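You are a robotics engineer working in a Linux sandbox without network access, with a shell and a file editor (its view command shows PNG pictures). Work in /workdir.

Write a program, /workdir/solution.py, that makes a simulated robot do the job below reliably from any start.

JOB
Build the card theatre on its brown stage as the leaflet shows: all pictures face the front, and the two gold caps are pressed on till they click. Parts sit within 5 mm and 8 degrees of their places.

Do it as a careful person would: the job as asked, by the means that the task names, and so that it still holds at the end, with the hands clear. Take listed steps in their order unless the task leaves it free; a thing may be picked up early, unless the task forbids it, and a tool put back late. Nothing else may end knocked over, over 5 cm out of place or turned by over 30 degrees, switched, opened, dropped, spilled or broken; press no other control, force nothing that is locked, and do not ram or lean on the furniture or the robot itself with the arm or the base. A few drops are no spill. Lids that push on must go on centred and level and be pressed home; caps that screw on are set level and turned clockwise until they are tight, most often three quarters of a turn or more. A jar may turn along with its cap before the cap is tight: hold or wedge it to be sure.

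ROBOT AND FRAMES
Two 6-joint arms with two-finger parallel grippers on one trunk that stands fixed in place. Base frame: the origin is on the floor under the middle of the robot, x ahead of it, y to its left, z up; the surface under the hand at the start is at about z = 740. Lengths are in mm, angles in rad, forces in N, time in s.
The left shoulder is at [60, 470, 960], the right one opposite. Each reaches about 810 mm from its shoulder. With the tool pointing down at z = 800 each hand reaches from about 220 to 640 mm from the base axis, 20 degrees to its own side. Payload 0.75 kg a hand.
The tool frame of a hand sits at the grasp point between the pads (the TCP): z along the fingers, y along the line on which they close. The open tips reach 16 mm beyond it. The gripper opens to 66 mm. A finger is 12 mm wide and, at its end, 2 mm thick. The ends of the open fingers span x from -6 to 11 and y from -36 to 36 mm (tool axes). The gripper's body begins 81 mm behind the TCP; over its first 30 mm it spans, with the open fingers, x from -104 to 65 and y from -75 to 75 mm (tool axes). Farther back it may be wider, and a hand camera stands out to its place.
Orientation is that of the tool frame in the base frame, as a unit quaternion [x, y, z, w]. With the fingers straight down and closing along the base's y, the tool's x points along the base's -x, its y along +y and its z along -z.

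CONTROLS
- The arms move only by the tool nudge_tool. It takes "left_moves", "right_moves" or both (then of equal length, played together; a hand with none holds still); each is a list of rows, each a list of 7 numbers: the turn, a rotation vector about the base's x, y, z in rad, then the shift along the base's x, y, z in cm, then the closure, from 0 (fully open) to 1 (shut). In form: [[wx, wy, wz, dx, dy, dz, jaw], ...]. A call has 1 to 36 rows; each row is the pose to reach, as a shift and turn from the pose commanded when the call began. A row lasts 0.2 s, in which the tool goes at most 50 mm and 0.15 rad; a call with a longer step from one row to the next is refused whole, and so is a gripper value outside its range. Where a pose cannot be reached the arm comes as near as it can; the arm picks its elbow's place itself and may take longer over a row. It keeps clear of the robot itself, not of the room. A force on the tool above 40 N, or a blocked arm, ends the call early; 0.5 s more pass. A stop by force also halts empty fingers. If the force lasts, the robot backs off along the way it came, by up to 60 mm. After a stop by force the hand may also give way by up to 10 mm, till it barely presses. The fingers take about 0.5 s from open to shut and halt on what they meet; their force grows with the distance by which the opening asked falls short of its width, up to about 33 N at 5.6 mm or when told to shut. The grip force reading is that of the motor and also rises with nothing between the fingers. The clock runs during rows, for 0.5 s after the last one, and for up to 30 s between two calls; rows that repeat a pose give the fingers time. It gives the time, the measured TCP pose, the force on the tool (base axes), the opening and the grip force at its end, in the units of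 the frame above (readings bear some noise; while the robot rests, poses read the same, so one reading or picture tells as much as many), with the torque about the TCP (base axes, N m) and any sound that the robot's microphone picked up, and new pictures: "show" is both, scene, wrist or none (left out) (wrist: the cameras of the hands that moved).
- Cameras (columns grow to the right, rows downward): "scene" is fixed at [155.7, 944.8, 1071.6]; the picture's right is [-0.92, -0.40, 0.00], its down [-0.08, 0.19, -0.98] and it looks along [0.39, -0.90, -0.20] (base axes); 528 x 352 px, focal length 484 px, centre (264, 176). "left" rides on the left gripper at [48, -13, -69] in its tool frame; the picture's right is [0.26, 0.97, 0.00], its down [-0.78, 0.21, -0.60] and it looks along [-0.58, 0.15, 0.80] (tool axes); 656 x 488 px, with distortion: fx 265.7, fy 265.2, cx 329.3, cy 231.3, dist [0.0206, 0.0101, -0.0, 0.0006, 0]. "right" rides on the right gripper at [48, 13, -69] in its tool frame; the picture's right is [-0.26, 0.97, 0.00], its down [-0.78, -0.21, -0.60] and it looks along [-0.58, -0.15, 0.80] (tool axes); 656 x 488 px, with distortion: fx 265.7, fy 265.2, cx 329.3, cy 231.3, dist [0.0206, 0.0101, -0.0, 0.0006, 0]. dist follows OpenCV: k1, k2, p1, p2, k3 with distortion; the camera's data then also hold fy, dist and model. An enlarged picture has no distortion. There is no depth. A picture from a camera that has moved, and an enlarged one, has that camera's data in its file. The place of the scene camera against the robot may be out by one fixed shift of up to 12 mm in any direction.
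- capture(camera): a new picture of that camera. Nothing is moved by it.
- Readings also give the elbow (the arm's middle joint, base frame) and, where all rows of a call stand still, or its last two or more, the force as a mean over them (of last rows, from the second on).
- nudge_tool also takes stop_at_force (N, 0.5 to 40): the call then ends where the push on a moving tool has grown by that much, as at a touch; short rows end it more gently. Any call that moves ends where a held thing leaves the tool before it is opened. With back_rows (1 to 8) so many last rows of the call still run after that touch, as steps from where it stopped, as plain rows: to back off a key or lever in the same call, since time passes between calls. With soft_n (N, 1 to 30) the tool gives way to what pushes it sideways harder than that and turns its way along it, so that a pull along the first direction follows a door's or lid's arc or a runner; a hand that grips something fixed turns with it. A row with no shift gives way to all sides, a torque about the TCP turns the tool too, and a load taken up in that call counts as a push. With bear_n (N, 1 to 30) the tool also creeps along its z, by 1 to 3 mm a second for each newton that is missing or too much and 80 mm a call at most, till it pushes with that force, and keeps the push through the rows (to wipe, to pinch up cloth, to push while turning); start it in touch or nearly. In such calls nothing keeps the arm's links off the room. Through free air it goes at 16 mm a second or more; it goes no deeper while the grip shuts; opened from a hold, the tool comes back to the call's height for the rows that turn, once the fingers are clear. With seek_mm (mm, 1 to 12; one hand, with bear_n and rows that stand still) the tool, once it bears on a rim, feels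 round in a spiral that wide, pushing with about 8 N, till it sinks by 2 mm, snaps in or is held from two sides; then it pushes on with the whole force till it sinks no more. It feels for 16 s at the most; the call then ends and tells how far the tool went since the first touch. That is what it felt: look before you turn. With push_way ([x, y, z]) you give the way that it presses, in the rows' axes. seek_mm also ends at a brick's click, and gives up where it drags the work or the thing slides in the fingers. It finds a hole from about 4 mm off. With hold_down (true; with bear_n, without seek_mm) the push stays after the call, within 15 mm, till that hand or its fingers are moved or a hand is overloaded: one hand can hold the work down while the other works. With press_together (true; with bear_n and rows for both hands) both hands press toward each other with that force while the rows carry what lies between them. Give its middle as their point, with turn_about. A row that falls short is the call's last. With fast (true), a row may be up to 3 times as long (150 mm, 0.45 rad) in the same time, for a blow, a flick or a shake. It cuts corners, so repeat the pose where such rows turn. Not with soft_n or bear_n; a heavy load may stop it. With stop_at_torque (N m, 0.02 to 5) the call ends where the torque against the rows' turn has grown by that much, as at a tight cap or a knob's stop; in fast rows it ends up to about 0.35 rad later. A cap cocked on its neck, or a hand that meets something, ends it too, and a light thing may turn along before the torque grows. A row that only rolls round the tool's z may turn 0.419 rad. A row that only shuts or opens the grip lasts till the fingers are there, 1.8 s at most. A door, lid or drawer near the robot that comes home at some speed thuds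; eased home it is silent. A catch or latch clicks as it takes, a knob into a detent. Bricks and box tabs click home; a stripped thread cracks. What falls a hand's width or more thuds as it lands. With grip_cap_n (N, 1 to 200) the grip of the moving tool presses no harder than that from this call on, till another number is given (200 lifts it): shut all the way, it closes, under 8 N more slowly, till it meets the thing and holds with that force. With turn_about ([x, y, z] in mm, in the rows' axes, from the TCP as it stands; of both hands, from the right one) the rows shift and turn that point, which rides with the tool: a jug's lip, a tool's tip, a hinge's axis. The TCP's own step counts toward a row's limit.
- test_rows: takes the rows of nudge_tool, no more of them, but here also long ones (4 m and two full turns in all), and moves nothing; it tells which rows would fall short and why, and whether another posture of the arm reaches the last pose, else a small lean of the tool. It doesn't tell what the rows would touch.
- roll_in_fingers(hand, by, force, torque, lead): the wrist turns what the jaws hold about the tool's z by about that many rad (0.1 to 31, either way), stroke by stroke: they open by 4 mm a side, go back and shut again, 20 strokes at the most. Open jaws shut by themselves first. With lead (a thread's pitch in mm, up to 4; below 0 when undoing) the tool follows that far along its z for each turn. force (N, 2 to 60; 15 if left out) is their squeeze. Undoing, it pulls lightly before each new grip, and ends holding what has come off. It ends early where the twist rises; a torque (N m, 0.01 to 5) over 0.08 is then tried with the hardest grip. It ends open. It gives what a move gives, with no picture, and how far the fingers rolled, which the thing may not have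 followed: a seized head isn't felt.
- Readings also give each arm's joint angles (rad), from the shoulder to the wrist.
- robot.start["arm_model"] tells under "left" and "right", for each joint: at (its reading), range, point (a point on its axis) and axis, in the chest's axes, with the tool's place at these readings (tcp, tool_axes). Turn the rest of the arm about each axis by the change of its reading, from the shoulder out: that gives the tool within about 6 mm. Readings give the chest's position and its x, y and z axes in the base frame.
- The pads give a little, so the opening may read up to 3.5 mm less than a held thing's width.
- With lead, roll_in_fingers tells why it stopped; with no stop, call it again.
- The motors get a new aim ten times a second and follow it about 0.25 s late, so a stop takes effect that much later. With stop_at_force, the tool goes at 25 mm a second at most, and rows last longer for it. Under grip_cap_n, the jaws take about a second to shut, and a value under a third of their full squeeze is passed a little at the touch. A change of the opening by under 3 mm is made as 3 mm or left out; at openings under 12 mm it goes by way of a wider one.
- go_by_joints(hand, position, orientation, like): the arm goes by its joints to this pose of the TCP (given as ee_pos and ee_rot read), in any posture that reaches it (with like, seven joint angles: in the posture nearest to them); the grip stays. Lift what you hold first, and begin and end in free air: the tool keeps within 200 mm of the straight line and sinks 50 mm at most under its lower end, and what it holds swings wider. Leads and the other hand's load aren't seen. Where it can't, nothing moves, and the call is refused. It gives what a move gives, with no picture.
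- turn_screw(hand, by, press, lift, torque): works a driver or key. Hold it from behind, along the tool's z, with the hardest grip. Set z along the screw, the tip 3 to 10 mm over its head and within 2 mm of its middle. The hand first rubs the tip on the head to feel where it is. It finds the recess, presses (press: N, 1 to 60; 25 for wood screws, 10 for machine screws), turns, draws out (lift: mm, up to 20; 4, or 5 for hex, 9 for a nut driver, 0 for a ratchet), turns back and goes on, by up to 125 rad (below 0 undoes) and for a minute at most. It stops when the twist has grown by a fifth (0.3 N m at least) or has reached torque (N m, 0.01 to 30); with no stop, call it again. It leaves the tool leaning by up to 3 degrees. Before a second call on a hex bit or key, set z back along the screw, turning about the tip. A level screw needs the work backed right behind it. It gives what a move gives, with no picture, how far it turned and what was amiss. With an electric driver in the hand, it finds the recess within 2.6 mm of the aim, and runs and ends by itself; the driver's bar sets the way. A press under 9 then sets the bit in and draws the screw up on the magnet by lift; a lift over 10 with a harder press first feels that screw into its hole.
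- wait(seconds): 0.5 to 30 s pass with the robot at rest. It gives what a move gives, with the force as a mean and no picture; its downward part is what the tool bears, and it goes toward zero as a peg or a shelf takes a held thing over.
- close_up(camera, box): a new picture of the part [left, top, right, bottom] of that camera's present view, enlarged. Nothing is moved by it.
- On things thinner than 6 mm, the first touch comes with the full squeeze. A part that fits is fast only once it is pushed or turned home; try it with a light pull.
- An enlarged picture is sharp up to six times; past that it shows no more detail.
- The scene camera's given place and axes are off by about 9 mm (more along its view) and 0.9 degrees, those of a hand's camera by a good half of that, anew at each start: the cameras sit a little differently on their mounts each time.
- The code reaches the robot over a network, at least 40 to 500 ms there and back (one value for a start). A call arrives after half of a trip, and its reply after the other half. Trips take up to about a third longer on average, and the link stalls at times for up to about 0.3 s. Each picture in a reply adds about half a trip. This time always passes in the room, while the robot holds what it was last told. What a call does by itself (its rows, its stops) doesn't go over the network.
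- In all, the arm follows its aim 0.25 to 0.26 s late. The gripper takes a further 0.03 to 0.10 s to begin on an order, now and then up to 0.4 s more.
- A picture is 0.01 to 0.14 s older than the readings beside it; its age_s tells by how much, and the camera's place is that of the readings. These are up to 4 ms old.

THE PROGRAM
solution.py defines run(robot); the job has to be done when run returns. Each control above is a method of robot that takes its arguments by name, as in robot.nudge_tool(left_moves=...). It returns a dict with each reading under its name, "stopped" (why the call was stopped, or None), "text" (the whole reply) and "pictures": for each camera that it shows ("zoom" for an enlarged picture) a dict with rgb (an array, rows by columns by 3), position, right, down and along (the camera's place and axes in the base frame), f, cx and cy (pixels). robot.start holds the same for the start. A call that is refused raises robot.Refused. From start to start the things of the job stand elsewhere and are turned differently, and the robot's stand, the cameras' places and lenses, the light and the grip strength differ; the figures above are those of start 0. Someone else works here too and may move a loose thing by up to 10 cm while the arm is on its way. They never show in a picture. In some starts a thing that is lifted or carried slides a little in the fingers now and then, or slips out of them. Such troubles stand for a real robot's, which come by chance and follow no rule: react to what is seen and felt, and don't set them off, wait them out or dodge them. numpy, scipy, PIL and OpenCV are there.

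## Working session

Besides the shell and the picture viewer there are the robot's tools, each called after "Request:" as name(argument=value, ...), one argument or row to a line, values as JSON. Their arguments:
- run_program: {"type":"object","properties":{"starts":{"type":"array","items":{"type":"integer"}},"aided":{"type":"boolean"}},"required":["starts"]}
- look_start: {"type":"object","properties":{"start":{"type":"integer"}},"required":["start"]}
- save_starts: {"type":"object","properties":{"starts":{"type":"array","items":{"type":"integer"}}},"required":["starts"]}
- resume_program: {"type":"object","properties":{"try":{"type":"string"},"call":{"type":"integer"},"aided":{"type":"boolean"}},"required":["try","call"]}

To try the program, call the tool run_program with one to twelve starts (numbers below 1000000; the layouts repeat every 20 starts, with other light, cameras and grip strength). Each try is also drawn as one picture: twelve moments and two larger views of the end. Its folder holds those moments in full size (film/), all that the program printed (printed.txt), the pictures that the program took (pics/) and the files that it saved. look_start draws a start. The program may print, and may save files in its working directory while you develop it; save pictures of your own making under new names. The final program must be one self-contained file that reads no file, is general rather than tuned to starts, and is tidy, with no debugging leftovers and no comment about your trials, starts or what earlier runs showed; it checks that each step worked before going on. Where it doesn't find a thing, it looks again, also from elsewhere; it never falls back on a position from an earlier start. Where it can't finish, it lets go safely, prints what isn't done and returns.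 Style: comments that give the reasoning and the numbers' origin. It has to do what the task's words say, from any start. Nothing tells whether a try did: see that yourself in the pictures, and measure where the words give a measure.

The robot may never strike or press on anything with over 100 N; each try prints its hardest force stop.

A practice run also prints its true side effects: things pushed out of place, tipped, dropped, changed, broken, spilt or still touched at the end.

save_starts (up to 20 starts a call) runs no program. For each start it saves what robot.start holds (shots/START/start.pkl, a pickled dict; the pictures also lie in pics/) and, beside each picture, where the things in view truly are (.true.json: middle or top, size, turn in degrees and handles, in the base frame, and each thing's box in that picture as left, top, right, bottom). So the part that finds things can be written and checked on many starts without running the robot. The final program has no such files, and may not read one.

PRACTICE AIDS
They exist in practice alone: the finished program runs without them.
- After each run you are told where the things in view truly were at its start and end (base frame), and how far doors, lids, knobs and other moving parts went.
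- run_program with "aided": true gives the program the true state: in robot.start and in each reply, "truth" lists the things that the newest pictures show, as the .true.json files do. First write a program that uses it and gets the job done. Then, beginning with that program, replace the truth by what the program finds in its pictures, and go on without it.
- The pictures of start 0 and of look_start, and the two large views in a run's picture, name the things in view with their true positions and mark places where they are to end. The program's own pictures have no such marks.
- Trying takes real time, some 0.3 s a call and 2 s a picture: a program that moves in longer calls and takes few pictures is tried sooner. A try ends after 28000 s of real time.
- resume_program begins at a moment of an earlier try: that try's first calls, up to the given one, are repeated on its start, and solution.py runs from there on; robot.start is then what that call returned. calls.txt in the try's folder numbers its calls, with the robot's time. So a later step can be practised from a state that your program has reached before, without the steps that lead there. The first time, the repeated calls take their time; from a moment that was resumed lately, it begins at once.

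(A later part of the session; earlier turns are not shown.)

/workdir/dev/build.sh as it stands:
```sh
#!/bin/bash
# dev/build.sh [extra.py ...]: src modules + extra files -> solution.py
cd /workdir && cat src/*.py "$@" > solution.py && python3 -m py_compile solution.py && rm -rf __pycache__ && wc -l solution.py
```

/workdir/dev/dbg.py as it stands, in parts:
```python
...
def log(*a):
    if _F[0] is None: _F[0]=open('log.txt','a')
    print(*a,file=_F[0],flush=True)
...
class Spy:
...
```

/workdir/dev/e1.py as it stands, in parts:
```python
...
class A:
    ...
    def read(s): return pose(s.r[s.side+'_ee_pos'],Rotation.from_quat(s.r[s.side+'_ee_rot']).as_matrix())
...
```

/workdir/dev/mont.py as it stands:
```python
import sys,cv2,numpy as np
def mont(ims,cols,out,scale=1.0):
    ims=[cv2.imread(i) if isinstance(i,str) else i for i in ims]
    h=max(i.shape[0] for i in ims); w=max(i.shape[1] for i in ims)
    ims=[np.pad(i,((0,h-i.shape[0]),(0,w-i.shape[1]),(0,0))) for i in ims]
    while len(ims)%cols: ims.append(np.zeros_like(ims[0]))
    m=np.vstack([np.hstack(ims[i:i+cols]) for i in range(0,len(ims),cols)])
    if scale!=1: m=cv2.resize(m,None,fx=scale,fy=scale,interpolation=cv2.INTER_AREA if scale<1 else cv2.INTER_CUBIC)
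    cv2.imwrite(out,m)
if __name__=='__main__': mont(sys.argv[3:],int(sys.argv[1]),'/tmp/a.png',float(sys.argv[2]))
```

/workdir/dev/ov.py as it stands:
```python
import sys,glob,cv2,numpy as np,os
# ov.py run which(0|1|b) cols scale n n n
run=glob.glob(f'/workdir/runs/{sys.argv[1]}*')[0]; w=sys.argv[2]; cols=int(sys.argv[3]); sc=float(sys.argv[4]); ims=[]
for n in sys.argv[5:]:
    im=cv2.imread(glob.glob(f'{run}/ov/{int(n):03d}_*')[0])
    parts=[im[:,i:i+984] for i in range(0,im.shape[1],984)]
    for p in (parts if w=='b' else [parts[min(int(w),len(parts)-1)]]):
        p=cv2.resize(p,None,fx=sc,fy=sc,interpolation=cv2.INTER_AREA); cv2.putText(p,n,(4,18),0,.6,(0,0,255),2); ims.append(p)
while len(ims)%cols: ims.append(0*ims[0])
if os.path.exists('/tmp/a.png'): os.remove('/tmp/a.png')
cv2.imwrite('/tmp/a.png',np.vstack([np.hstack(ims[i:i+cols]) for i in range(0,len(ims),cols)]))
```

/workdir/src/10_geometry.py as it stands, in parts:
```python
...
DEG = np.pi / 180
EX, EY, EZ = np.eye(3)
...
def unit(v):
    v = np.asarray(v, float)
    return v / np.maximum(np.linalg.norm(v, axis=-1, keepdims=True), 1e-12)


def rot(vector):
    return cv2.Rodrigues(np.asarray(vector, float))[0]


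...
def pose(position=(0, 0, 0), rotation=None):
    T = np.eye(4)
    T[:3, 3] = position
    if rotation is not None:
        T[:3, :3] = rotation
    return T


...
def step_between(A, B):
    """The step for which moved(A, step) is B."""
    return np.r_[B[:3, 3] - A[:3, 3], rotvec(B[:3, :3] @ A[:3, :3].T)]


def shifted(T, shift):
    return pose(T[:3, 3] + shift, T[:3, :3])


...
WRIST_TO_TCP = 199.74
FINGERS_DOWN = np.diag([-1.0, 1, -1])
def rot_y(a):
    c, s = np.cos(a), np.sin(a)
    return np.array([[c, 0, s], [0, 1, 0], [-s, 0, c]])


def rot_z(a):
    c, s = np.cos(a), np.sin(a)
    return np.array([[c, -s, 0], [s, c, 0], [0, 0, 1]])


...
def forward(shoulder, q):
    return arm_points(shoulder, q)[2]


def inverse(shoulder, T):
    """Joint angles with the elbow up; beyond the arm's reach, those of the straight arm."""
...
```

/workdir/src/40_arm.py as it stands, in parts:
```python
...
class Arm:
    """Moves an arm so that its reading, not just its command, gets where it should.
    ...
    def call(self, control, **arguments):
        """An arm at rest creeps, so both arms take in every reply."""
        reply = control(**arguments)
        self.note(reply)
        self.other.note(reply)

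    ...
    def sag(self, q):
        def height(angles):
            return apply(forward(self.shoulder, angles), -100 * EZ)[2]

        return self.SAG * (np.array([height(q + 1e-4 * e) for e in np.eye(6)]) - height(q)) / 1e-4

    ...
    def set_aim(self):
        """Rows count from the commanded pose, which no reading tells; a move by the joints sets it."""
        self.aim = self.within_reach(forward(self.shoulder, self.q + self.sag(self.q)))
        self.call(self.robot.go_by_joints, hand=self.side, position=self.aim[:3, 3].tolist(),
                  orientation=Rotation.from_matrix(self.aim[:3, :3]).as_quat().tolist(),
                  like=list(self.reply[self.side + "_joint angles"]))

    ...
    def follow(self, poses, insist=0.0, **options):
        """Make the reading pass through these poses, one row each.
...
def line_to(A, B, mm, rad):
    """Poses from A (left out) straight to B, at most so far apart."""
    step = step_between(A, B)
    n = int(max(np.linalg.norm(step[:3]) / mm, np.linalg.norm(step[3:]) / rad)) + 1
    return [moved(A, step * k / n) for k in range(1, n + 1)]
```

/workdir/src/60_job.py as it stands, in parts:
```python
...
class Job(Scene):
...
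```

```bash
cd /workdir && cat dev/lib.py | head; cat > dev/a14.py <<'EOF'
exec(open('/workdir/dev/lib.py').read())
import sys
data,sh=pickle.load(open(sys.argv[1],'rb'))
np.set_printoptions(precision=1,suppress=True,linewidth=200,floatmode='fixed')
class A: shoulder=sh; SAG=Arm.SAG
q0=data[0][2]; c0=inverse(sh,data[0][1])
for tag,aim,q,F,M,t in data:
    T=forward(sh,q); J=np.array([step_between(T,forward(sh,q+1e-5*e))/1e-5 for e in np.eye(6)])
    tau=J@np.r_[np.array(F)/1000,M]
    c=inverse(sh,aim)
    print(f'{tag:6s}','cmd',((c-c0)*1e3)[1:3],'q',((q-q0)*1e3).round().astype(int),'lag',((c-q-Arm.sag(A,q))*1e3).round().astype(int),'tau',-tau[:3],'err',step_between(aim,T)[:3])
EOF
python3 dev/a14.py runs/032_start3/data.pkl
```

```text
import glob,json,pickle,os,sys,time
sys.path.insert(0,'/workdir/dev')
for _f in sorted(glob.glob('/workdir/src/*.py')): exec(compile(open(_f).read(),_f,'exec'))
from mont import mont
np.set_printoptions(precision=2,suppress=True,linewidth=200)
LAY=[(550,85),(450,-115),(600,-65),(600,35),(600,35),(500,-115),(500,-15),(450,-65),(500,-15),(400,-65),(500,85),(550,-65),(600,35),(500,-15),(500,85),(550,35),(550,-15),(450,35),(450,35),(400,-115)]
def loadpic(f):
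    j=json.load(open(f.replace('.png','.json'))); j['rgb']=cv2.imread(f)[:,:,::-1].copy(); return j
def campose(p):
    u,_,v=np.linalg.svd(np.array([p['right'],p['down'],p['along']]).T); return pose(p['position'],u@v)
start  cmd [0.0 0.0] q [0 0 0 0 0 0] lag [ -3  39 -56  -1  29   3] tau [-0.9 -1.4 -3.1] err [ -5.0  -2.6 -16.3]
zero   cmd [0.0 0.0] q [  0   6 -12   2   5   0] lag [ -3  33 -44  -3  24   3] tau [-1.4 -1.3 -3.0] err [ -4.5  -1.6 -15.8]
zero   cmd [0.0 0.0] q [  0   6 -12   2   5   0] lag [ -3  33 -44  -3  24   3] tau [-1.4 -1.0 -2.8] err [ -4.5  -1.6 -15.7]
zero   cmd [0.0 0.0] q [  0   6 -12   2   5   0] lag [ -3  33 -44  -3  25   3] tau [-0.5 -1.4 -2.8] err [ -4.4  -1.7 -15.7]
zero   cmd [0.0 0.0] q [  0   6 -13   2   6   0] lag [ -3  33 -43  -3  23   3] tau [-1.4 -1.0 -2.5] err [ -4.4  -1.7 -15.7]
zero   cmd [0.0 0.0] q [  0   7 -14   2   6   0] lag [ -3  32 -42  -3  23   3] tau [-0.7 -0.6 -2.3] err [ -4.4  -1.7 -15.7]
zero   cmd [0.0 0.0] q [  0   7 -14   2   6   0] lag [ -2  32 -42  -3  23   3] tau [-1.1 -0.8 -2.1] err [ -4.3  -1.7 -15.6]
wait   cmd [0.0 0.0] q [  0   7 -14   2   6   0] lag [ -2  32 -42  -3  23   3] tau [-0.4 -0.7 -2.0] err [ -4.2  -1.7 -15.6]
wait   cmd [0.0 0.0] q [ -1   7 -15   2   7   0] lag [ -2  32 -41  -3  23   3] tau [-0.7 -0.6 -1.9] err [ -4.1  -1.8 -15.5]
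wait   cmd [0.0 0.0] q [ -1   7 -15   2   7  -1] lag [ -2  32 -41  -3  23   4] tau [-0.7 -0.6 -1.8] err [ -4.0  -1.9 -15.5]
zero4  cmd [0.0 0.0] q [ -1   8 -16   2   7  -1] lag [ -2  31 -40  -3  23   4] tau [-0.4 -0.3 -1.4] err [ -3.9  -1.9 -15.6]
zero4  cmd [0.0 0.0] q [ -1   8 -16   2   6  -1] lag [ -2  31 -40  -3  23   4] tau [-0.1 -0.6 -1.4] err [ -3.8  -1.9 -15.7]
zero4  cmd [0.0 0.0] q [ -1   8 -16   2   6  -1] lag [ -2  31 -40  -3  23   4] tau [-1.1  0.2 -1.0] err [ -3.8  -1.9 -15.7]
zero4  cmd [0.0 0.0] q [ -1   9 -17   2   7  -1] lag [ -1  30 -39  -3  22   4] tau [-0.6  0.2 -0.9] err [ -3.6  -2.0 -15.8]
out    cmd [ 3.8 -7.7] q [ -1  10 -23   2  13  -1] lag [ -1  32 -41  -4  20   6] tau [-0.8 -1.3 -3.2] err [ -4.2  -2.3 -15.2]
out    cmd [  7.7 -15.5] q [ -2  18 -40   2  21  -1] lag [ -1  29 -31  -4  16   7] tau [-1.0 -1.3 -3.1] err [ -3.6  -1.8 -14.1]
out    cmd [ 11.7 -23.5] q [ -1  27 -53   0  25  -1] lag [ -1  24 -27  -3  16   9] tau [-0.8 -1.7 -3.4] err [ -3.1  -1.3 -15.7]
out    cmd [ 15.7 -31.6] q [ -2  36 -70   0  31   2] lag [ -1  19 -18  -4  14   7] tau [-0.8 -1.2 -2.9] err [ -2.3  -0.7 -15.9]
out    cmd [ 19.8 -39.9] q [ -1  39 -80  -2  38   4] lag [ -1  20 -16  -3  10   6] tau [-1.0 -1.6 -3.3] err [ -2.5  -0.9 -14.8]
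out    cmd [ 24.0 -48.4] q [ -2  49 -97  -3  47   7] lag [-1 14 -7 -2  6  5] tau [-1.2 -1.4 -3.1] err [ -2.0  -0.6 -15.5]
out    cmd [ 28.3 -57.0] q [ -2  50 -99  -3  47   7] lag [ -1  17 -14  -3  10   7] tau [-1.0 -1.7 -3.2] err [ -2.2  -0.8 -15.8]
out    cmd [ 32.7 -65.8] q [ -2  50 -99  -3  47   7] lag [ -1  22 -23  -3  14   8] tau [-1.0 -1.4 -3.0] err [ -2.5  -1.0 -15.8]
in     cmd [ 28.3 -57.0] q [  -2   51 -101   -3   47    7] lag [ -1  17 -12  -3   9   7] tau [-0.7 -0.5 -1.2] err [ -2.0  -0.7 -15.6]
in     cmd [ 24.0 -48.4] q [  -2   52 -102   -3   47    7] lag [-1 12 -3 -2  6  5] tau [0.0 0.8 0.5] err [ -1.5  -0.3 -15.5]
in     cmd [ 19.8 -39.9] q [ -2  53 -93  -3  42   8] lag [-1  7 -3 -1  7  2] tau [0.1 1.3 2.0] err [ -1.3  -0.4 -19.1]
in     cmd [ 15.7 -31.6] q [ -1  54 -88  -3  39   9] lag [-1  1  0 -1  5  0] tau [0.7 0.9 2.1] err [ -1.2  -0.1 -21.6]
in     cmd [ 11.7 -23.5] q [ -2  54 -77  -2  34   9] lag [-1 -3 -3 -1  7 -2] tau [0.7 0.5 2.2] err [ -1.1  -0.5 -25.5]
in     cmd [  7.7 -15.5] q [ -2  54 -67  -2  28   7] lag [-1 -7 -4  0  8 -1] tau [1.3 1.1 3.1] err [ -1.1  -0.5 -28.6]
in     cmd [ 3.8 -7.7] q [ -2  54 -59  -2  23   7] lag [ -1 -11  -5   0   9  -3] tau [1.3 0.9 3.2] err [ -1.0  -0.5 -31.6]
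in     cmd [0.0 0.0] q [ -2  52 -56  -2  24   7] lag [ -1 -12   0   1   6  -4] tau [0.9 0.6 3.0] err [ -1.0  -0.5 -30.7]
zero   cmd [0.0 0.0] q [ -2  50 -54  -2  23   6] lag [ -1 -11  -2   1   6  -3] tau [ 0.3 -0.9  0.6] err [ -1.1  -0.7 -30.4]
zero   cmd [0.0 0.0] q [ -2  50 -55  -2  23   6] lag [ -1 -11  -2   1   6  -3] tau [ 0.6 -0.2  1.0] err [ -1.0  -0.7 -30.3]
zero   cmd [0.0 0.0] q [ -2  50 -55  -2  23   6] lag [ -1 -11  -2   1   7  -3] tau [ 0.8 -1.1  0.5] err [ -0.9  -0.6 -30.0]
up     cmd [ 1.5 -9.5] q [ -2  49 -55  -2  29   6] lag [ -1  -8 -10   0   8   0] tau [-0.2 -2.6 -1.8] err [ -1.8  -0.9 -31.4]
up     cmd [  3.1 -19.2] q [ -2  48 -67  -2  38   6] lag [-1 -6 -9 -2  7  3] tau [ 0.0 -0.2  1.2] err [ -1.7  -0.7 -29.4]
up     cmd [  4.9 -29.3] q [ -2  47 -65  -2  39   6] lag [ -1  -2 -21  -3  13   6] tau [ 0.2 -2.2 -1.4] err [ -2.2  -1.1 -31.4]
up     cmd [  6.9 -39.8] q [ -2  45 -81  -3  50   7] lag [ -1   1 -15  -3  11   8] tau [-0.7 -1.7 -1.9] err [ -1.8  -0.8 -27.2]
up     cmd [  9.0 -50.6] q [  -2   43 -100   -5   62   12] lag [-1  6 -7 -3  7  6] tau [-0.2 -1.9 -2.6] err [ -1.4  -0.5 -21.1]
up     cmd [ 11.4 -61.9] q [  -2   42 -103   -5   67   14] lag [ -1   9 -15  -4  10   7] tau [-0.6 -2.3 -2.8] err [ -1.9  -0.7 -22.0]
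up     cmd [ 14.1 -73.6] q [  -2   40 -120   -7   77   18] lag [-1 13 -9 -3  9  6] tau [-1.0 -1.6 -3.0] err [ -1.4  -0.3 -16.6]
up     cmd [ 16.9 -85.8] q [  -2   40 -134   -9   88   21] lag [-1 16 -8 -3  7  6] tau [-0.8 -1.5 -3.1] err [ -1.6  -0.4 -14.4]
down   cmd [ 14.1 -73.6] q [  -2   42 -136   -9   84   23] lag [-1 11  6 -2  2  1] tau [0.5 1.6 1.5] err [ -0.6  -0.0 -12.6]
down   cmd [ 11.4 -61.9] q [  -2   44 -127   -9   77   23] lag [ 0  7  9  0  0 -2] tau [-0.2  1.8  1.9] err [ -0.4  -0.3 -14.6]
down   cmd [  9.0 -50.6] q [  -2   45 -120   -9   71   23] lag [-1  3 13  1 -2 -5] tau [1.3 1.3 1.7] err [ -0.2  -0.2 -15.6]
down   cmd [  6.9 -39.8] q [ -2  47 -92  -7  55  18] lag [-1 -1 -4  1  5 -3] tau [1.2 0.9 2.7] err [ -0.9  -0.9 -24.6]
down   cmd [  4.9 -29.3] q [ -2  48 -82  -5  48  14] lag [ 0 -4 -4  0  4 -2] tau [1.1 0.7 2.8] err [ -1.1  -0.9 -26.7]
down   cmd [  3.1 -19.2] q [ -2  49 -67  -5  35  12] lag [-1 -7 -8  1  9 -3] tau [1.1 0.2 3.0] err [ -1.0  -0.9 -29.9]
down   cmd [ 1.5 -9.5] q [ -2  47 -56  -3  27   9] lag [ -1  -6 -10   1  10  -3] tau [1.2 0.6 3.0] err [ -1.2  -1.2 -30.1]
down   cmd [0.0 0.0] q [ -2  47 -55  -2  26   7] lag [-1 -7 -1  1  4 -4] tau [0.7 0.6 2.3] err [ -1.2  -0.9 -27.8]
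ry     cmd [ 2.1 -4.3] q [ -2  46 -54  -2  23   6] lag [-1 -5 -6  1 10 -2] tau [1.3 1.0 2.8] err [ -0.9  -0.7 -27.5]
ry     cmd [ 4.1 -8.6] q [ -2  46 -54  -2  23   6] lag [ -1  -2 -11   2  14  -1] tau [1.1 0.7 2.6] err [ -0.9  -0.8 -27.5]
ry     cmd [  6.3 -13.0] q [ -2  46 -54  -2  23   6] lag [ -2   0 -15   3  18   1] tau [0.8 0.9 2.6] err [ -0.9  -0.8 -27.4]
ry     cmd [  8.4 -17.4] q [ -3  42 -73   0  45   7] lag [-2  6  0  2  0  1] tau [-0.4 -1.9 -2.9] err [ -2.0  -0.8 -19.0]
ry     cmd [ 10.5 -21.9] q [ -3  41 -75   0  47   7] lag [-2  9 -3  2  1  2] tau [-0.9 -1.5 -2.8] err [ -2.2  -0.9 -18.1]
ry     cmd [ 12.7 -26.4] q [ -3  41 -77  -1  48   7] lag [-2 10 -6  3  4  4] tau [-0.9 -1.2 -2.5] err [ -2.1  -0.9 -17.9]
ry     cmd [ 14.9 -30.9] q [ -3  41 -77  -1  48   7] lag [ -2  13 -10   4   8   5] tau [-1.1 -1.4 -2.5] err [ -2.1  -0.9 -17.8]
ry     cmd [ 17.2 -35.6] q [ -3  42 -78  -1  49   7] lag [ -3  14 -14   5  11   6] tau [-0.4 -1.2 -2.2] err [ -1.9  -0.9 -17.6]
ry-    cmd [ 14.9 -30.9] q [ -3  42 -78  -1  49   7] lag [-2 12 -9  4  7  5] tau [-1.4 -1.5 -2.5] err [ -1.9  -0.9 -17.6]
ry-    cmd [ 12.7 -26.4] q [ -3  41 -84   0  50   9] lag [-2 11  1  3  2  1] tau [-0.5 -1.5 -3.0] err [ -1.4  -0.6 -15.2]
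ry-    cmd [ 10.5 -21.9] q [ -3  44 -88  -1  49  11] lag [-2  6 10  3 -1 -2] tau [0.2 1.4 1.1] err [ -0.9  -0.2 -15.1]
ry-    cmd [  8.4 -17.4] q [ -3  43 -85   0  50  10] lag [-1  5 12  2 -5 -3] tau [-0.8 -0.7 -2.1] err [ -1.3  -0.4 -15.2]
ry-    cmd [  6.3 -13.0] q [ -3  43 -85   0  49  10] lag [-1  3 16  1 -9 -4] tau [-0.9 -1.3 -2.3] err [ -1.2  -0.4 -15.2]
ry-    cmd [ 4.1 -8.6] q [ -3  45 -77  -3  37  11] lag [-1 -2 12  3  0 -6] tau [0.9 1.0 1.9] err [  0.0  -0.5 -19.3]
ry-    cmd [ 2.1 -4.3] q [ -3  45 -75  -3  35  11] lag [ 0 -4 15  3 -2 -7] tau [0.5 1.0 1.9] err [  0.1  -0.5 -19.7]
ry-    cmd [0.0 0.0] q [ -3  45 -75  -3  35  11] lag [ 0 -6 19  2 -6 -8] tau [0.9 0.7 1.7] err [ -0.0  -0.5 -19.8]
zero   cmd [0.0 0.0] q [ -2  45 -75  -3  36  11] lag [ 0 -6 18  2 -7 -8] tau [0.6 1.1 1.8] err [ -0.2  -0.4 -19.9]
zero   cmd [0.0 0.0] q [ -2  44 -74  -3  36  11] lag [-1 -5 18  2 -6 -8] tau [0.4 0.9 1.6] err [ -0.3  -0.4 -19.9]
zero   cmd [0.0 0.0] q [ -2  44 -73  -3  36  11] lag [-1 -5 17  2 -6 -8] tau [0.6 1.3 1.8] err [ -0.4  -0.4 -19.9]
gbj    cmd [0.0 0.0] q [ -2  46 -70  -3  34   7] lag [-1 -6 14  2 -5 -4] tau [1.0 1.4 2.5] err [ -0.6  -0.5 -22.0]
gbj    cmd [0.0 0.0] q [ -2  45 -69  -3  34   7] lag [-1 -6 13  2 -4 -4] tau [0.3 1.3 2.3] err [ -0.7  -0.6 -22.0]
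gbj    cmd [0.0 0.0] q [ -2  45 -69  -3  34   7] lag [-1 -6 12  2 -4 -4] tau [-0.1  1.1  2.2] err [ -0.7  -0.6 -22.1]
gbj    cmd [0.0 0.0] q [ -2  44 -68  -3  34   7] lag [-1 -5 12  2 -4 -4] tau [0.6 1.0 2.0] err [ -0.7  -0.7 -22.0]
gbj    cmd [ 3.8 -7.7] q [ -2  44 -68  -3  34   7] lag [-1 -1  4  1 -1 -3] tau [0.7 0.3 1.6] err [ -1.1  -1.0 -22.2]
gbj    cmd [  7.7 -15.5] q [ -2  42 -69  -3  38   6] lag [-1  5 -2  1 -1  0] tau [-0.6 -1.5 -2.4] err [ -2.0  -1.4 -20.6]
gbj    cmd [ 11.7 -23.5] q [ -2  41 -73  -3  40   6] lag [ 0  9 -6  0  1  1] tau [-1.0 -1.5 -2.7] err [ -2.2  -1.6 -18.9]
gbj    cmd [ 15.7 -31.6] q [ -3  42 -77  -3  41   6] lag [  0  13 -11  -1   3   3] tau [-0.5 -2.0 -3.0] err [ -2.3  -1.9 -18.4]
zero   cmd [ 15.7 -31.6] q [ -3  42 -77  -3  41   6] lag [  0  13 -11  -1   4   3] tau [-0.6 -1.1 -2.3] err [ -2.2  -1.9 -18.3]
zero   cmd [ 15.7 -31.6] q [ -3  42 -77  -3  41   6] lag [  0  13 -11  -1   4   3] tau [-0.2 -1.8 -2.6] err [ -2.2  -1.9 -18.2]
zero   cmd [ 15.7 -31.6] q [ -3  42 -77  -3  41   6] lag [  0  13 -11  -1   4   3] tau [-0.5 -1.7 -2.4] err [ -2.1  -1.9 -18.1]
```

```bash
cd /workdir && cat > dev/e14.py <<'EOF'
def run(robot):
    job=Job(Spy(robot)); h=job.hands[1]; data=[]
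    for x in job.hands: x.set_aim()
    R=rot_y(-19*DEG)@rot(32*DEG*EX)@rot_z(90*DEG)@FINGERS_DOWN
    T=pose((610,-13,980),R)
    w=T[:3,3]-WRIST_TO_TCP*T[:3,2]-h.shoulder; T=shifted(T,-unit(w)*(np.linalg.norm(w)-590))
    h.follow(line_to(h.pose,T,30,.1))
    def rec(tag): r=h.reply; data.append((tag,h.aim.copy(),h.q.copy(),r['right_wrist_force'],r['right_moment'],r['t']))
    def step(tag,dq,n,exact=True):
        for _ in range(n):
            c=inverse(h.shoulder,h.aim)+np.array(dq)*1e-3; h.aim=forward(h.shoulder,c)
            like=np.insert(c*h.signs,2,0).tolist() if exact else list(h.reply['right_joint angles'])
            h.call(robot.go_by_joints,hand='right',position=h.aim[:3,3].tolist(),orientation=Rotation.from_matrix(h.aim[:3,:3]).as_quat().tolist(),like=like); rec(tag)
    rec('start'); step('zero',np.zeros(6),3)
    step('sh+',[0,4,0,0,0,0],6); step('sh-',[0,-4,0,0,0,0],12)
    step('el+',[0,0,4,0,0,0],9); step('el-',[0,0,-4,0,0,0],9)
    step('rest+',[2,0,0,2,2,2],9); step('rest-',[-2,0,0,-2,-2,-2],9)
    step('el+n',[0,0,4,0,0,0],9,False)
    pickle.dump((data,h.shoulder),open('data.pkl','wb')); log(h.reply['text'])
EOF
dev/build.sh dev/dbg.py dev/e14.py; sed -i "s/,'tau',-tau\[:3\],'err',step_between(aim,T)\[:3\])/,t)/" dev/a14.py; sed -i "s/((q-q0)\*1e3).round().astype(int)/((q-q0)*1e3)/; s/'cmd',((c-c0)\*1e3)\[1:3\],//" dev/a14.py
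```

```text
2030 solution.py
```

Request:
run_program(
  starts=[3],
  aided=true,
)

```text
start 3: the program ran to its end; ended at 73 s after 69 calls; force stops 0; side effects: none; picture: runs/033_start3/film.png
truly, at the start (base frame, mm): blue waves card middle [490.0, 352.0, 775.0], turned -90.0 degrees; teal waves card middle [490.0, -177.0, 779.0], turned -90.0 degrees; duck figure middle [490.0, 239.0, 790.0], turned -90.0 degrees; frog figure middle [490.0, -257.0, 787.0], turned -90.0 degrees; boat figure middle [490.0, -317.0, 797.0], turned -90.0 degrees; reeds card middle [545.0, 247.0, 800.0], turned -90.0 degrees; reeds card middle [545.0, -177.0, 800.0], turned -90.0 degrees; blossom tree middle [543.0, 347.0, 808.0], turned -90.0 degrees; autumn tree middle [543.0, -277.0, 808.0], turned -90.0 degrees; backdrop middle [708.0, 307.0, 827.0], turned -90.0 degrees; curtain arch middle [713.0, -237.0, 827.0], turned -90.0 degrees; roof rail middle [600.0, 307.0, 773.0], turned -90.0 degrees; roof rail middle [600.0, -237.0, 773.0], turned -90.0 degrees; purple bunting card middle [655.0, 307.0, 779.0], turned -90.0 degrees; cream bunting card middle [655.0, -237.0, 779.0], turned -90.0 degrees; footlight cap middle [475.0, 119.0, 765.0], turned -90.0 degrees
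truly, at the end (base frame, mm): blue waves card middle [490.0, 352.0, 775.0], turned -90.0 degrees; teal waves card middle [490.0, -177.0, 779.0], turned -90.0 degrees; duck figure middle [490.0, 239.0, 790.0], turned -90.0 degrees; boat figure middle [490.0, -317.0, 797.0], turned -90.0 degrees; reeds card middle [545.0, 247.0, 800.0], turned -90.0 degrees; blossom tree middle [543.0, 347.0, 808.0], turned -90.0 degrees; autumn tree middle [543.0, -277.0, 808.0], turned -90.0 degrees; backdrop middle [708.0, 307.0, 827.0], turned -90.0 degrees; curtain arch middle [713.0, -237.0, 827.0], turned -90.0 degrees; roof rail middle [600.0, 307.0, 773.0], turned -90.0 degrees; roof rail middle [600.0, -237.0, 773.0], turned -90.0 degrees; purple bunting card middle [655.0, 307.0, 779.0], turned -90.0 degrees; cream bunting card middle [655.0, -237.0, 779.0], turned -90.0 degrees; footlight cap middle [475.0, 119.0, 765.0], turned -90.0 degrees; footlight cap middle [475.0, -49.0, 765.0], turned -90.0 degrees; theatre stage middle [615.0, 35.0, 765.0], turned -90.0 degrees
```

```bash
cd /workdir && python3 dev/a14.py runs/033_start3/data.pkl | tr -s ' '; head -3 runs/033_start3/log.txt | cut -c1-300
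```

```text
start q [0.0 0.0 0.0 0.0 0.0 0.0] lag [ -3 34 -47 -1 22 4] 6.8
zero q [ -0.2 15.3 -32.3 3.7 14.5 -3.9] lag [ -3 19 -15 -5 8 8] 7.8
zero q [ -0.3 21.3 -43.0 3.5 20.2 -4.3] lag [-3 13 -4 -5 2 8] 8.8
zero q [ -0.5 21.4 -43.4 3.4 19.9 -4.3] lag [-2 13 -3 -5 2 8] 9.8
sh+ q [ -0.7 22.4 -44.6 3.3 16.0 -4.2] lag [-2 16 -2 -5 6 8] 10.8
sh+ q [ -0.7 27.0 -48.2 -5.1 20.4 3.1] lag [-2 15 1 4 2 1] 11.8
sh+ q [ -0.7 33.1 -44.6 -2.3 21.6 0.7] lag [-2 13 -2 1 1 3] 12.8
sh+ q [ -1.2 34.6 -46.6 1.4 15.9 1.0] lag [-2 16 0 -3 6 3] 13.8
sh+ q [ -0.8 40.7 -46.0 -2.0 20.7 0.8] lag [-2 13 -1 1 1 3] 14.8
sh+ q [ -0.8 41.3 -46.8 -1.9 16.0 1.6] lag [-2 17 0 1 6 2] 15.7
sh- q [ -1.1 46.4 -52.1 1.6 28.2 -0.3] lag [-2 8 5 -3 -6 4] 16.8
sh- q [ -1.2 47.7 -55.3 -7.1 25.4 3.2] lag [-2 2 8 6 -3 1] 17.8
sh- q [ -1.4 47.1 -54.0 -3.7 25.0 2.8] lag [-2 -1 7 2 -3 1] 18.8
sh- q [ -1.3 47.9 -56.9 -3.7 23.7 4.7] lag [-2 -6 10 2 -2 -1] 19.7
sh- q [ -1.2 47.1 -48.3 -3.4 21.8 4.8] lag [-2 -9 1 2 0 -1] 20.7
sh- q [ -1.2 45.3 -61.1 -3.4 33.6 4.6] lag [ -2 -11 14 2 -11 -1] 21.7
sh- q [ -1.2 46.8 -60.9 -3.9 25.0 4.5] lag [ -2 -17 14 3 -3 0] 22.7
sh- q [ -1.2 40.4 -51.5 -3.6 20.1 4.9] lag [ -2 -14 5 2 2 -1] 23.7
sh- q [ -1.1 38.7 -49.8 -3.5 23.9 4.8] lag [ -2 -17 3 2 -2 -1] 24.7
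sh- q [ -1.3 31.5 -49.9 -2.1 20.8 5.2] lag [ -2 -13 3 1 1 -1] 25.7
sh- q [ -1.3 28.9 -46.6 -2.4 25.4 5.0] lag [ -2 -15 0 1 -3 -1] 26.7
sh- q [ -1.5 28.9 -57.0 -0.7 30.1 4.7] lag [ -1 -19 10 -1 -8 -1] 27.7
el+ q [ -1.7 26.4 -50.3 1.7 20.6 0.9] lag [ -1 -16 7 -3 2 3] 28.7
el+ q [ -1.6 23.7 -41.8 -2.1 21.3 -0.1] lag [ -1 -14 3 1 1 4] 29.7
el+ q [ -1.5 24.0 -39.8 -3.4 20.1 0.9] lag [ -1 -14 5 2 2 3] 30.7
el+ q [ -1.7 22.9 -38.0 -2.5 23.6 -0.1] lag [ -1 -13 7 1 -1 4] 31.7
el+ q [ -1.7 23.1 -32.0 -3.3 18.2 3.1] lag [ -1 -13 5 2 4 1] 32.7
el+ q [ -1.8 22.2 -22.2 -0.7 16.9 2.3] lag [ -1 -12 -1 -1 5 2] 33.7
el+ q [ -1.9 20.8 -20.5 -0.3 20.0 2.7] lag [ -1 -11 2 -1 2 1] 34.7
el+ q [ -1.5 20.8 -12.4 1.1 15.4 2.5] lag [ -1 -11 -2 -2 7 1] 35.7
el+ q [ -1.8 19.8 -11.4 -3.5 20.1 2.6] lag [ -1 -10 0 2 2 1] 36.7
el- q [ -1.9 19.0 -17.4 -3.5 25.6 2.7] lag [-1 -9 2 2 -4 1] 37.7
el- q [ -1.9 17.9 -21.7 -3.4 27.9 2.7] lag [-1 -8 3 2 -6 1] 38.7
el- q [ -2.1 17.4 -24.2 -3.8 23.6 6.6] lag [-1 -7 1 2 -1 -3] 39.7
el- q [ -1.9 17.5 -25.4 -3.3 23.6 6.8] lag [-1 -8 -2 2 -1 -3] 40.7
el- q [ -1.7 17.2 -32.5 -1.8 25.2 5.2] lag [-1 -7 2 0 -3 -1] 41.7
el- q [ -2.0 15.3 -41.3 -2.2 30.4 5.3] lag [-1 -5 6 1 -8 -1] 42.7
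el- q [ -1.8 16.2 -45.5 1.4 22.0 4.5] lag [-1 -6 7 -3 0 -1] 43.7
el- q [ -2.0 14.2 -50.9 1.5 28.6 2.8] lag [-1 -4 8 -3 -6 1] 44.7
el- q [ -2.6 11.8 -69.6 1.6 41.7 2.6] lag [ 0 -2 23 -3 -19 1] 45.7
rest+ q [ -1.9 16.0 -43.9 -3.4 14.7 4.8] lag [ 1 -6 -3 4 10 1] 46.7
rest+ q [ -2.0 13.2 -51.3 -3.1 28.7 3.2] lag [ 3 -3 4 6 -2 5] 47.7
rest+ q [ -1.9 13.0 -55.1 1.6 35.3 7.8] lag [ 5 -3 8 3 -7 2] 48.7
rest+ q [ 0.1 14.4 -58.3 1.6 33.9 9.8] lag [ 5 -4 11 5 -4 2] 49.7
rest+ q [ 3.8 14.4 -52.5 1.2 28.9 11.8] lag [ 3 -4 6 7 3 2] 50.7
rest+ q [ 4.2 15.3 -41.0 6.7 25.7 12.9] lag [ 5 -5 -6 4 9 3] 51.7
rest+ q [ 6.6 15.6 -39.3 8.9 23.5 13.2] lag [ 4 -6 -8 4 13 5] 52.7
rest+ q [ 7.4 11.7 -58.5 13.7 46.7 14.6] lag [ 6 -2 12 1 -8 5] 53.7
rest+ q [ 9.6 14.2 -53.4 15.2 41.0 14.9] lag [ 5 -4 6 1 -1 7] 54.7
rest- q [ 9.8 13.2 -51.5 15.1 41.0 14.9] lag [ 3 -3 5 -1 -3 5] 55.6
rest- q [ 10.1 13.0 -51.5 15.7 39.0 14.6] lag [ 1 -3 5 -3 -3 3] 56.6
rest- q [ 10.1 13.3 -48.7 6.7 32.3 14.7] lag [-1 -3 2 4 2 1] 57.6
rest- q [ 10.2 12.2 -50.2 6.4 35.8 16.4] lag [-3 -2 3 2 -4 -2] 58.6
rest- q [ 9.9 11.9 -56.9 6.7 40.3 15.0] lag [ -5 -2 10 0 -10 -3] 59.6
rest- q [ 9.8 12.5 -55.7 1.3 31.8 16.9] lag [-7 -3 9 3 -3 -7] 60.6
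rest- q [ 6.6 10.8 -61.7 1.7 38.0 14.8] lag [ -6 -1 15 1 -12 -7] 61.7
rest- q [ 6.5 13.3 -50.1 -0.5 20.5 14.8] lag [-7 -3 3 1 4 -9] 62.6
rest- q [ 2.7 12.0 -48.6 -1.0 20.3 6.9] lag [-6 -2 2 0 2 -3] 63.6
el+n q [ 2.2 13.8 -36.0 -0.7 11.6 2.5] lag [-5 -4 -7 -1 11 1] 64.6
el+n q [ 1.3 11.0 -38.0 1.7 25.6 -0.2] lag [-4 -1 -1 -3 -3 4] 65.6
el+n q [ 1.4 12.9 -35.8 1.2 14.8 -0.5] lag [-4 -3 1 -3 7 5] 66.6
el+n q [ 1.2 13.0 -29.6 -5.7 12.9 1.0] lag [-4 -3 -1 4 9 3] 67.6
el+n q [ 1.1 13.5 -22.9 -2.4 12.9 0.6] lag [-4 -3 -4 1 9 3] 68.6
el+n q [ 1.3 13.0 -21.9 -2.3 16.7 3.1] lag [-4 -3 -1 1 6 1] 69.6
el+n q [ 1.1 14.6 -9.9 -2.7 9.3 4.8] lag [-4 -5 -9 1 13 -1] 70.6
el+n q [ 0.6 13.1 -11.8 1.2 16.1 2.6] lag [-4 -3 -3 -3 6 1] 71.5
el+n q [ 0.5 12.1 -22.4 -3.5 30.4 2.9] lag [-3 -2 11 2 -8 1] 72.6
t: 72.6
left_ee_pos: [371.5, 190.2, 1014.1]
left_ee_rot: [0.002, 1.0, 0.007, -0.007]
```

```bash
cd /workdir && awk '/^== teal/{f=1} f{print}' runs/030_start4/log.txt | grep -v " loc \|SETBACK" | cut -c1-200 | sed -n '1p;12,34p'; grep -h "!! c176" runs/030_start4/log.txt | cut -c1-900
```

```text
== teal waves r t32 (-11,26) a0 Linf > l t48 (31,26) a12 L15 c131 t181 real187
     jaw r 21.0 [-0.6 -0.   0.1 -0.   0.2  0.1] c152 t224 gap 20.9 F [-6.8, -7.3, -1.2]
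     jaw r 66.0 [ 0.9  0.2 -0.4 -0.3 -0.4 -0.3] c157 t241 gap 65.9 F [-10.7, -13.4, 0.1]
      stage [(196, 0.93), (624, 0.89)] [0.88, -0.62, 0.32]
   held #36 ev0.75 165 0.83 chg [ 0.6 -0.4 -0.7 -0.3 -0.1 -0.5] off [ 0.8  1.9 26.4  1.6  1.9 26.8] rot [ -0.1 -14.7   0.6] c161 t244 gap 1.4 F [-11.6, 4.2, 2.4]
     steer l True 1 [-0.2  0.6 14.7 -0.2  0.6 14.7] [-0.4  0.5 -1.3  0.  -0.3 -0. ] s593 c163 t247 gap 1.4 F [19.3, -8.7, 0.5]
   held #37 ev0.63 187 0.94 chg [-0.1  0.5 -0.1  0.  -0.2  0.2] off [-0.4 -0.9 10.7 -0.5 -0.9 11. ] rot [ -0.1 -15.3  -0.1] c167 t250 gap 1.4 F [-15.7, 8.2, 3.4]
     steer l True 3 [-1.6  1.4  2.7 -1.3  1.4  2.7] [ 0.4  0.3 -0.3  0.  -0.1  0.2] s591 c170 t254 gap 1.4 F [15.8, -7.0, -0.4]
     steer l False 1 [ 3.9 -0.5 10.   4.1 -0.5 10.4] [ 3.2 -0.3 14.8 -0.3 -1.1  0.2] s594 c172 t258 gap 1.4 F [-24.8, 10.8, 10.6]
     steer l True 3 [-1.2  1.4  2.5 -1.2  1.4  2.5] [ 0.6  0.4 -0.6  0.  -0.2  0. ] s591 c175 t261 gap 1.4 F [19.2, -7.7, 0.0]
    !! c176 264.1 stopped in row 10 (left hand): the force on the tool passed its limit at 40 N (the readings are from after the stop); the commanded pose is now the measured one []
     jaw r 65.9 [ 0.2  0.1 -0.   0.1 -0.1 -0. ] c182 t271 gap 65.9 F [8.8, 7.9, -0.2]
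     jaw r 66.0 [ 0.7  0.7  0.5  0.1 -0.1 -0. ] c187 t283 gap 65.9 F [-8.6, -5.8, 3.0]
      stage [(191, 0.75), (636, 0.87)] [-0.39, -0.24, 0.69]
   held #38 ev0.77 189 0.94 chg [ 0.  -0.2  0.1 -0.2 -0.   0.2] off [ 0.5  0.1 22.6 -0.2  0.1 22.4] rot [  0.3 -15.1  -0.6] c191 t286 gap 1.4 F [12.8, -5.3, -0.4]
     steer l True 2 [-0.2 -0.9 15.6 -0.2 -0.9 16. ] [-0.2 -0.7 -0.4 -0.3  0.   0. ] s592 c194 t290 gap 1.4 F [-0.4, 1.1, 0.4]
   held #39 ev0.64 190 0.95 chg [-0.4 -0.   0.   0.   0.  -0. ] off [ 0.9 -0.9  8.9  0.7 -0.9  9.1] rot [  0.  -15.5  -0.1] c198 t293 gap 1.4 F [-16.0, 7.1, 2.5]
     steer l False 10 [-1.7  1.1  0.8 -1.8  1.1  0.8] [ 0.2  0.1 -2.2 -0.  -0.2 -0.1] s590 c208 t304 gap 1.4 F [14.5, -6.1, 0.1]
     steer l False 1 [ 2.4 -0.8 -0.2  2.8 -0.8  0.2] [ 2.1 -0.6  4.7 -0.2 -0.5  0.3] s593 c210 t309 gap 1.4 F [5.1, -0.1, 4.5]
     steer l False 10 [-2.1  1.4 -0.3 -1.8  1.4 -0.3] [-0.1  0.4 -3.3 -0.   0.   0.2] s589 c220 t320 gap 1.4 F [-9.8, 3.7, 2.8]
    !! c221 322.1 stopped in row 10 (left hand): the force on the tool passed its limit at 40 N (the readings are from after the stop); the commanded pose is now the measured one []
     jaw r 65.9 [ 0.   0.   0.1  0.  -0.   0. ] c227 t329 gap 65.9 F [-0.1, 1.0, -1.0]
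     jaw r 66.0 [ 0.7  0.5  0.5 -0.  -0.2 -0. ] c232 t342 gap 65.9 F [-10.7, -11.9, 1.0]
      stage [(198, 0.97), (538, 0.85)] [-0.45, -0.43, 0.72]
    !! c176 264.1 stopped in row 10 (left hand): the force on the tool passed its limit at 40 N (the readings are from after the stop); the commanded pose is now the measured one []
```

```bash
cd /workdir && awk '/^== right rail/{f=1} f{print}' runs/030_start2/log.txt | grep -v " loc \|SETBACK" | cut -c1-190 | sed -n '1p;7,34p'; grep BUILT runs/030_start2/log.txt | tail -2
```

```text
== right rail r t40 (1,21) a0 L0 c675 t982 real1199
      stage [(163, 0.9), (28, 0.93)] [-0.59, 0.35, -0.19]
   stand backdrop #93 ev0.46 167 0.86 [-0.3 -0.6  0.1  0.1  0.9 -0.3]
   stand arch #94 ev0.08 236 0.93 [ 0.1 -0.6 -0.   0.1 -2.   0. ]
   held #95 ev0.89 274 0.95 chg [ 0.5  0.5  0.1 -0.8 -0.1  0.3] off [-2.9  0.9 24.4 -2.1  0.9 24.2] rot [ 0.8 -0.1  0.3] c692 t1014 gap 1.5 F [-0.5, 0.9, 2.7]
     steer r True 0 [-0.6  0.9 17.8 -0.5  0.9 17.6] [ 0.8  0.4  1.7  0.2 -0.1  0. ] s569 c693 t1015 gap 1.5 F [2.0, 0.7, 2.6]
   held #96 ev0.92 269 0.95 chg [ 0.   0.1 -0.4 -1.1 -0.1  1.1] off [-1.5  0.1  7.4 -1.8  0.1  7.4] rot [ 1.6 -0.  -0.1] c697 t1018 gap 1.5 F [1.7, 0.2, 2.7]
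     steer r True 1 [-0.5  0.4  4.3 -0.4  0.4  4.7] [ 0.5  0.6  1.6 -0.2  0.2  0. ] s570 c698 t1020 gap 1.5 F [-11.5, -9.1, -0.9]
     steer r True 0 [-1.3 -0.  -3.3 -1.1 -0.  -3.9] [-0.2  1.2  1.4 -0.1 -0.3  0.1] s566 c699 t1023 gap 1.5 F [0.9, 1.1, 3.1]
     steer r False 3 [ -1.8   1.7 -12.1  -1.1   1.7 -12.9] [ 1.5  1.3  4.   0.2 -0.4  0.3] s565 c702 t1026 gap 1.5 F [-4.9, -2.8, 2.0]
   held #98 ev0.86 231 0.97 chg [ 0.1 -0.4 -1.4  0.9  4.9  0.6] off [ -0.   -0.9 -16.   -2.1  -0.5  -6.2] rot [ 0.   4.5 -1. ] c705 t1027 gap 1.5 F [-5.0, -2.4, 2.4]
     steer r False 4 [ -1.1   2.3 -10.4  -0.7   2.3 -12. ] [ 1.9  0.7  5.2  0.3 -0.7  0.2] s551 c710 t1038 gap 1.5 F [0.5, 1.2, 7.4]
   held #100 ev0.81 227 0.97 chg [0.6 0.1 0.1 0.1 5.1 0.2] off [ -0.5  -0.2 -16.2  -1.1   0.2  -6.4] rot [ 0.2  4.5 -0.3] c713 t1039 gap 1.5 F [1.1, 1.9, 6.5]
   held #101 ev0.91 267 0.95 chg [ 0.8  0.1  2.   0.1 -0.4 -1.8] off [-0.5  2.8  6.4  1.6  3.1 15.5] rot [-1.2  4.1  1. ] c717 t1043 gap 1.5 F [-0.2, 0.6, -4.2]
     steer r True 4 [0.4 1.1 4.6 0.  1.1 4.2] [ 1.  -0.2  1.4  0.1 -0.2 -0.2] s541 c721 t1048 gap 1.5 F [-1.6, -0.9, -2.8]
     steer r True 0 [ 0.5  0.4 -4.8  0.1  0.4 -4.9] [ 0.4 -0.4  0.2  0.2 -0.  -0.2] s539 c722 t1052 gap 1.5 F [-1.0, 0.2, 1.5]
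     steer r False 3 [ -1.2   2.1 -12.3  -0.4   2.1 -13.4] [ 1.8  0.7  3.6  0.1 -0.5  0.4] s538 c725 t1054 gap 1.5 F [4.2, 2.5, 6.7]
   held #102 ev0.84 216 0.97 chg [-0.4 -0.2 -1.3  0.1  4.7  1.3] off [ -0.8  -0.8 -16.2  -1.9  -0.5  -6.9] rot [ 1.   4.2 -0.5] c728 t1056 gap 1.5 F [3.8, 3.4, 6.9]
     steer r False 4 [ -0.6   1.4 -11.   -0.3   1.4 -12. ] [ 1.1  0.5  5.  -0.  -0.5  0.1] s527 c733 t1066 gap 1.5 F [-4.3, -3.3, 6.3]
   held #103 ev0.86 191 0.98 chg [ 0.4 -0.3  0.5  0.2  4.6 -0.5] off [ -0.6  -0.7 -16.4  -0.4  -0.4  -7.2] rot [-0.4  4.2  0.1] c736 t1067 gap 1.5 F [-1.5, 0.0, 6.5]
   held #104 ev0.89 215 0.97 chg [ 0.8  0.1  1.3 -0.1 -0.3 -1.4] off [ 0.   1.9  8.   1.6  2.2 16.5] rot [-1.4  3.9  0.8] c740 t1071 gap 1.5 F [-0.2, -0.2, -4.7]
     steer r True 2 [0.6 0.1 1.8 0.3 0.1 1.6] [-0.  -0.3 -1.3 -0.1 -0.1 -0.1] s519 c742 t1074 gap 1.5 F [-0.8, 0.0, 1.5]
     steer r True 0 [-0.6 -0.7 -4.4 -0.4 -0.7 -4.8] [-0.9  0.4  0.3  0.2 -0.2  0.1] s517 c743 t1078 gap 1.5 F [0.7, 1.3, 2.4]
     steer r False 3 [ -0.4   1.4 -12.4  -0.3   1.4 -13.4] [ 1.1  0.4  3.5 -0.1 -0.5  0. ] s518 c746 t1080 gap 1.5 F [-1.6, -0.8, 6.0]
   held #105 ev0.86 179 0.97 chg [-0.3 -0.1 -1.3 -0.   4.5  1.3] off [ -0.3  -1.6 -16.2  -1.4  -1.3  -7.2] rot [ 1.   4.1 -0.5] c749 t1082 gap 1.5 F [-0.9, -0.3, 5.4]
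     steer r False 4 [ -0.8   2.  -10.8  -0.9   2.  -12.1] [ 1.7  0.6  4.9  0.3 -0.6 -0. ] s511 c754 t1092 gap 1.5 F [4.2, 3.8, 6.9]
   held #106 ev0.83 175 0.98 chg [ 1.  -0.2  0.7  0.6  4.8 -1.3] off [  0.1   0.1 -16.8  -0.1   0.4  -7.6] rot [-1.1  4.2 -0. ] c757 t1094 gap 1.5 F [3.8, 3.8, 7.4]
   held #107 ev0.89 214 0.96 chg [ 0.6  0.2  1.4 -0.6 -0.5 -0. ] off [-0.4  2.7  7.9  0.2  3.  15.7] rot [-0.7  3.6  0.3] c761 t1097 gap 1.5 F [1.8, 1.8, -4.5]
     steer r True 1 [-1.2 -0.9  3.3 -1.  -0.9  3.8] [-0.8  0.8  0.6  0.4  0.2  0.1] s503 c762 t1100 gap 1.5 F [1.0, 1.7, 2.0]
  BUILT backdrop #85 ev0.74 499 0.92 [-1.5  0.1  0.9  0.1  1.   0.2] c642
  BUILT arch #90 ev0.86 933 1.00 [-0.3  0.1  0.1  0.  -1.5 -0. ] c675
```

```bash
cd /workdir && python3 dev/ov.py 030_start2 0 2 0.8 96 98 100 106
```

```text
(no output)
```

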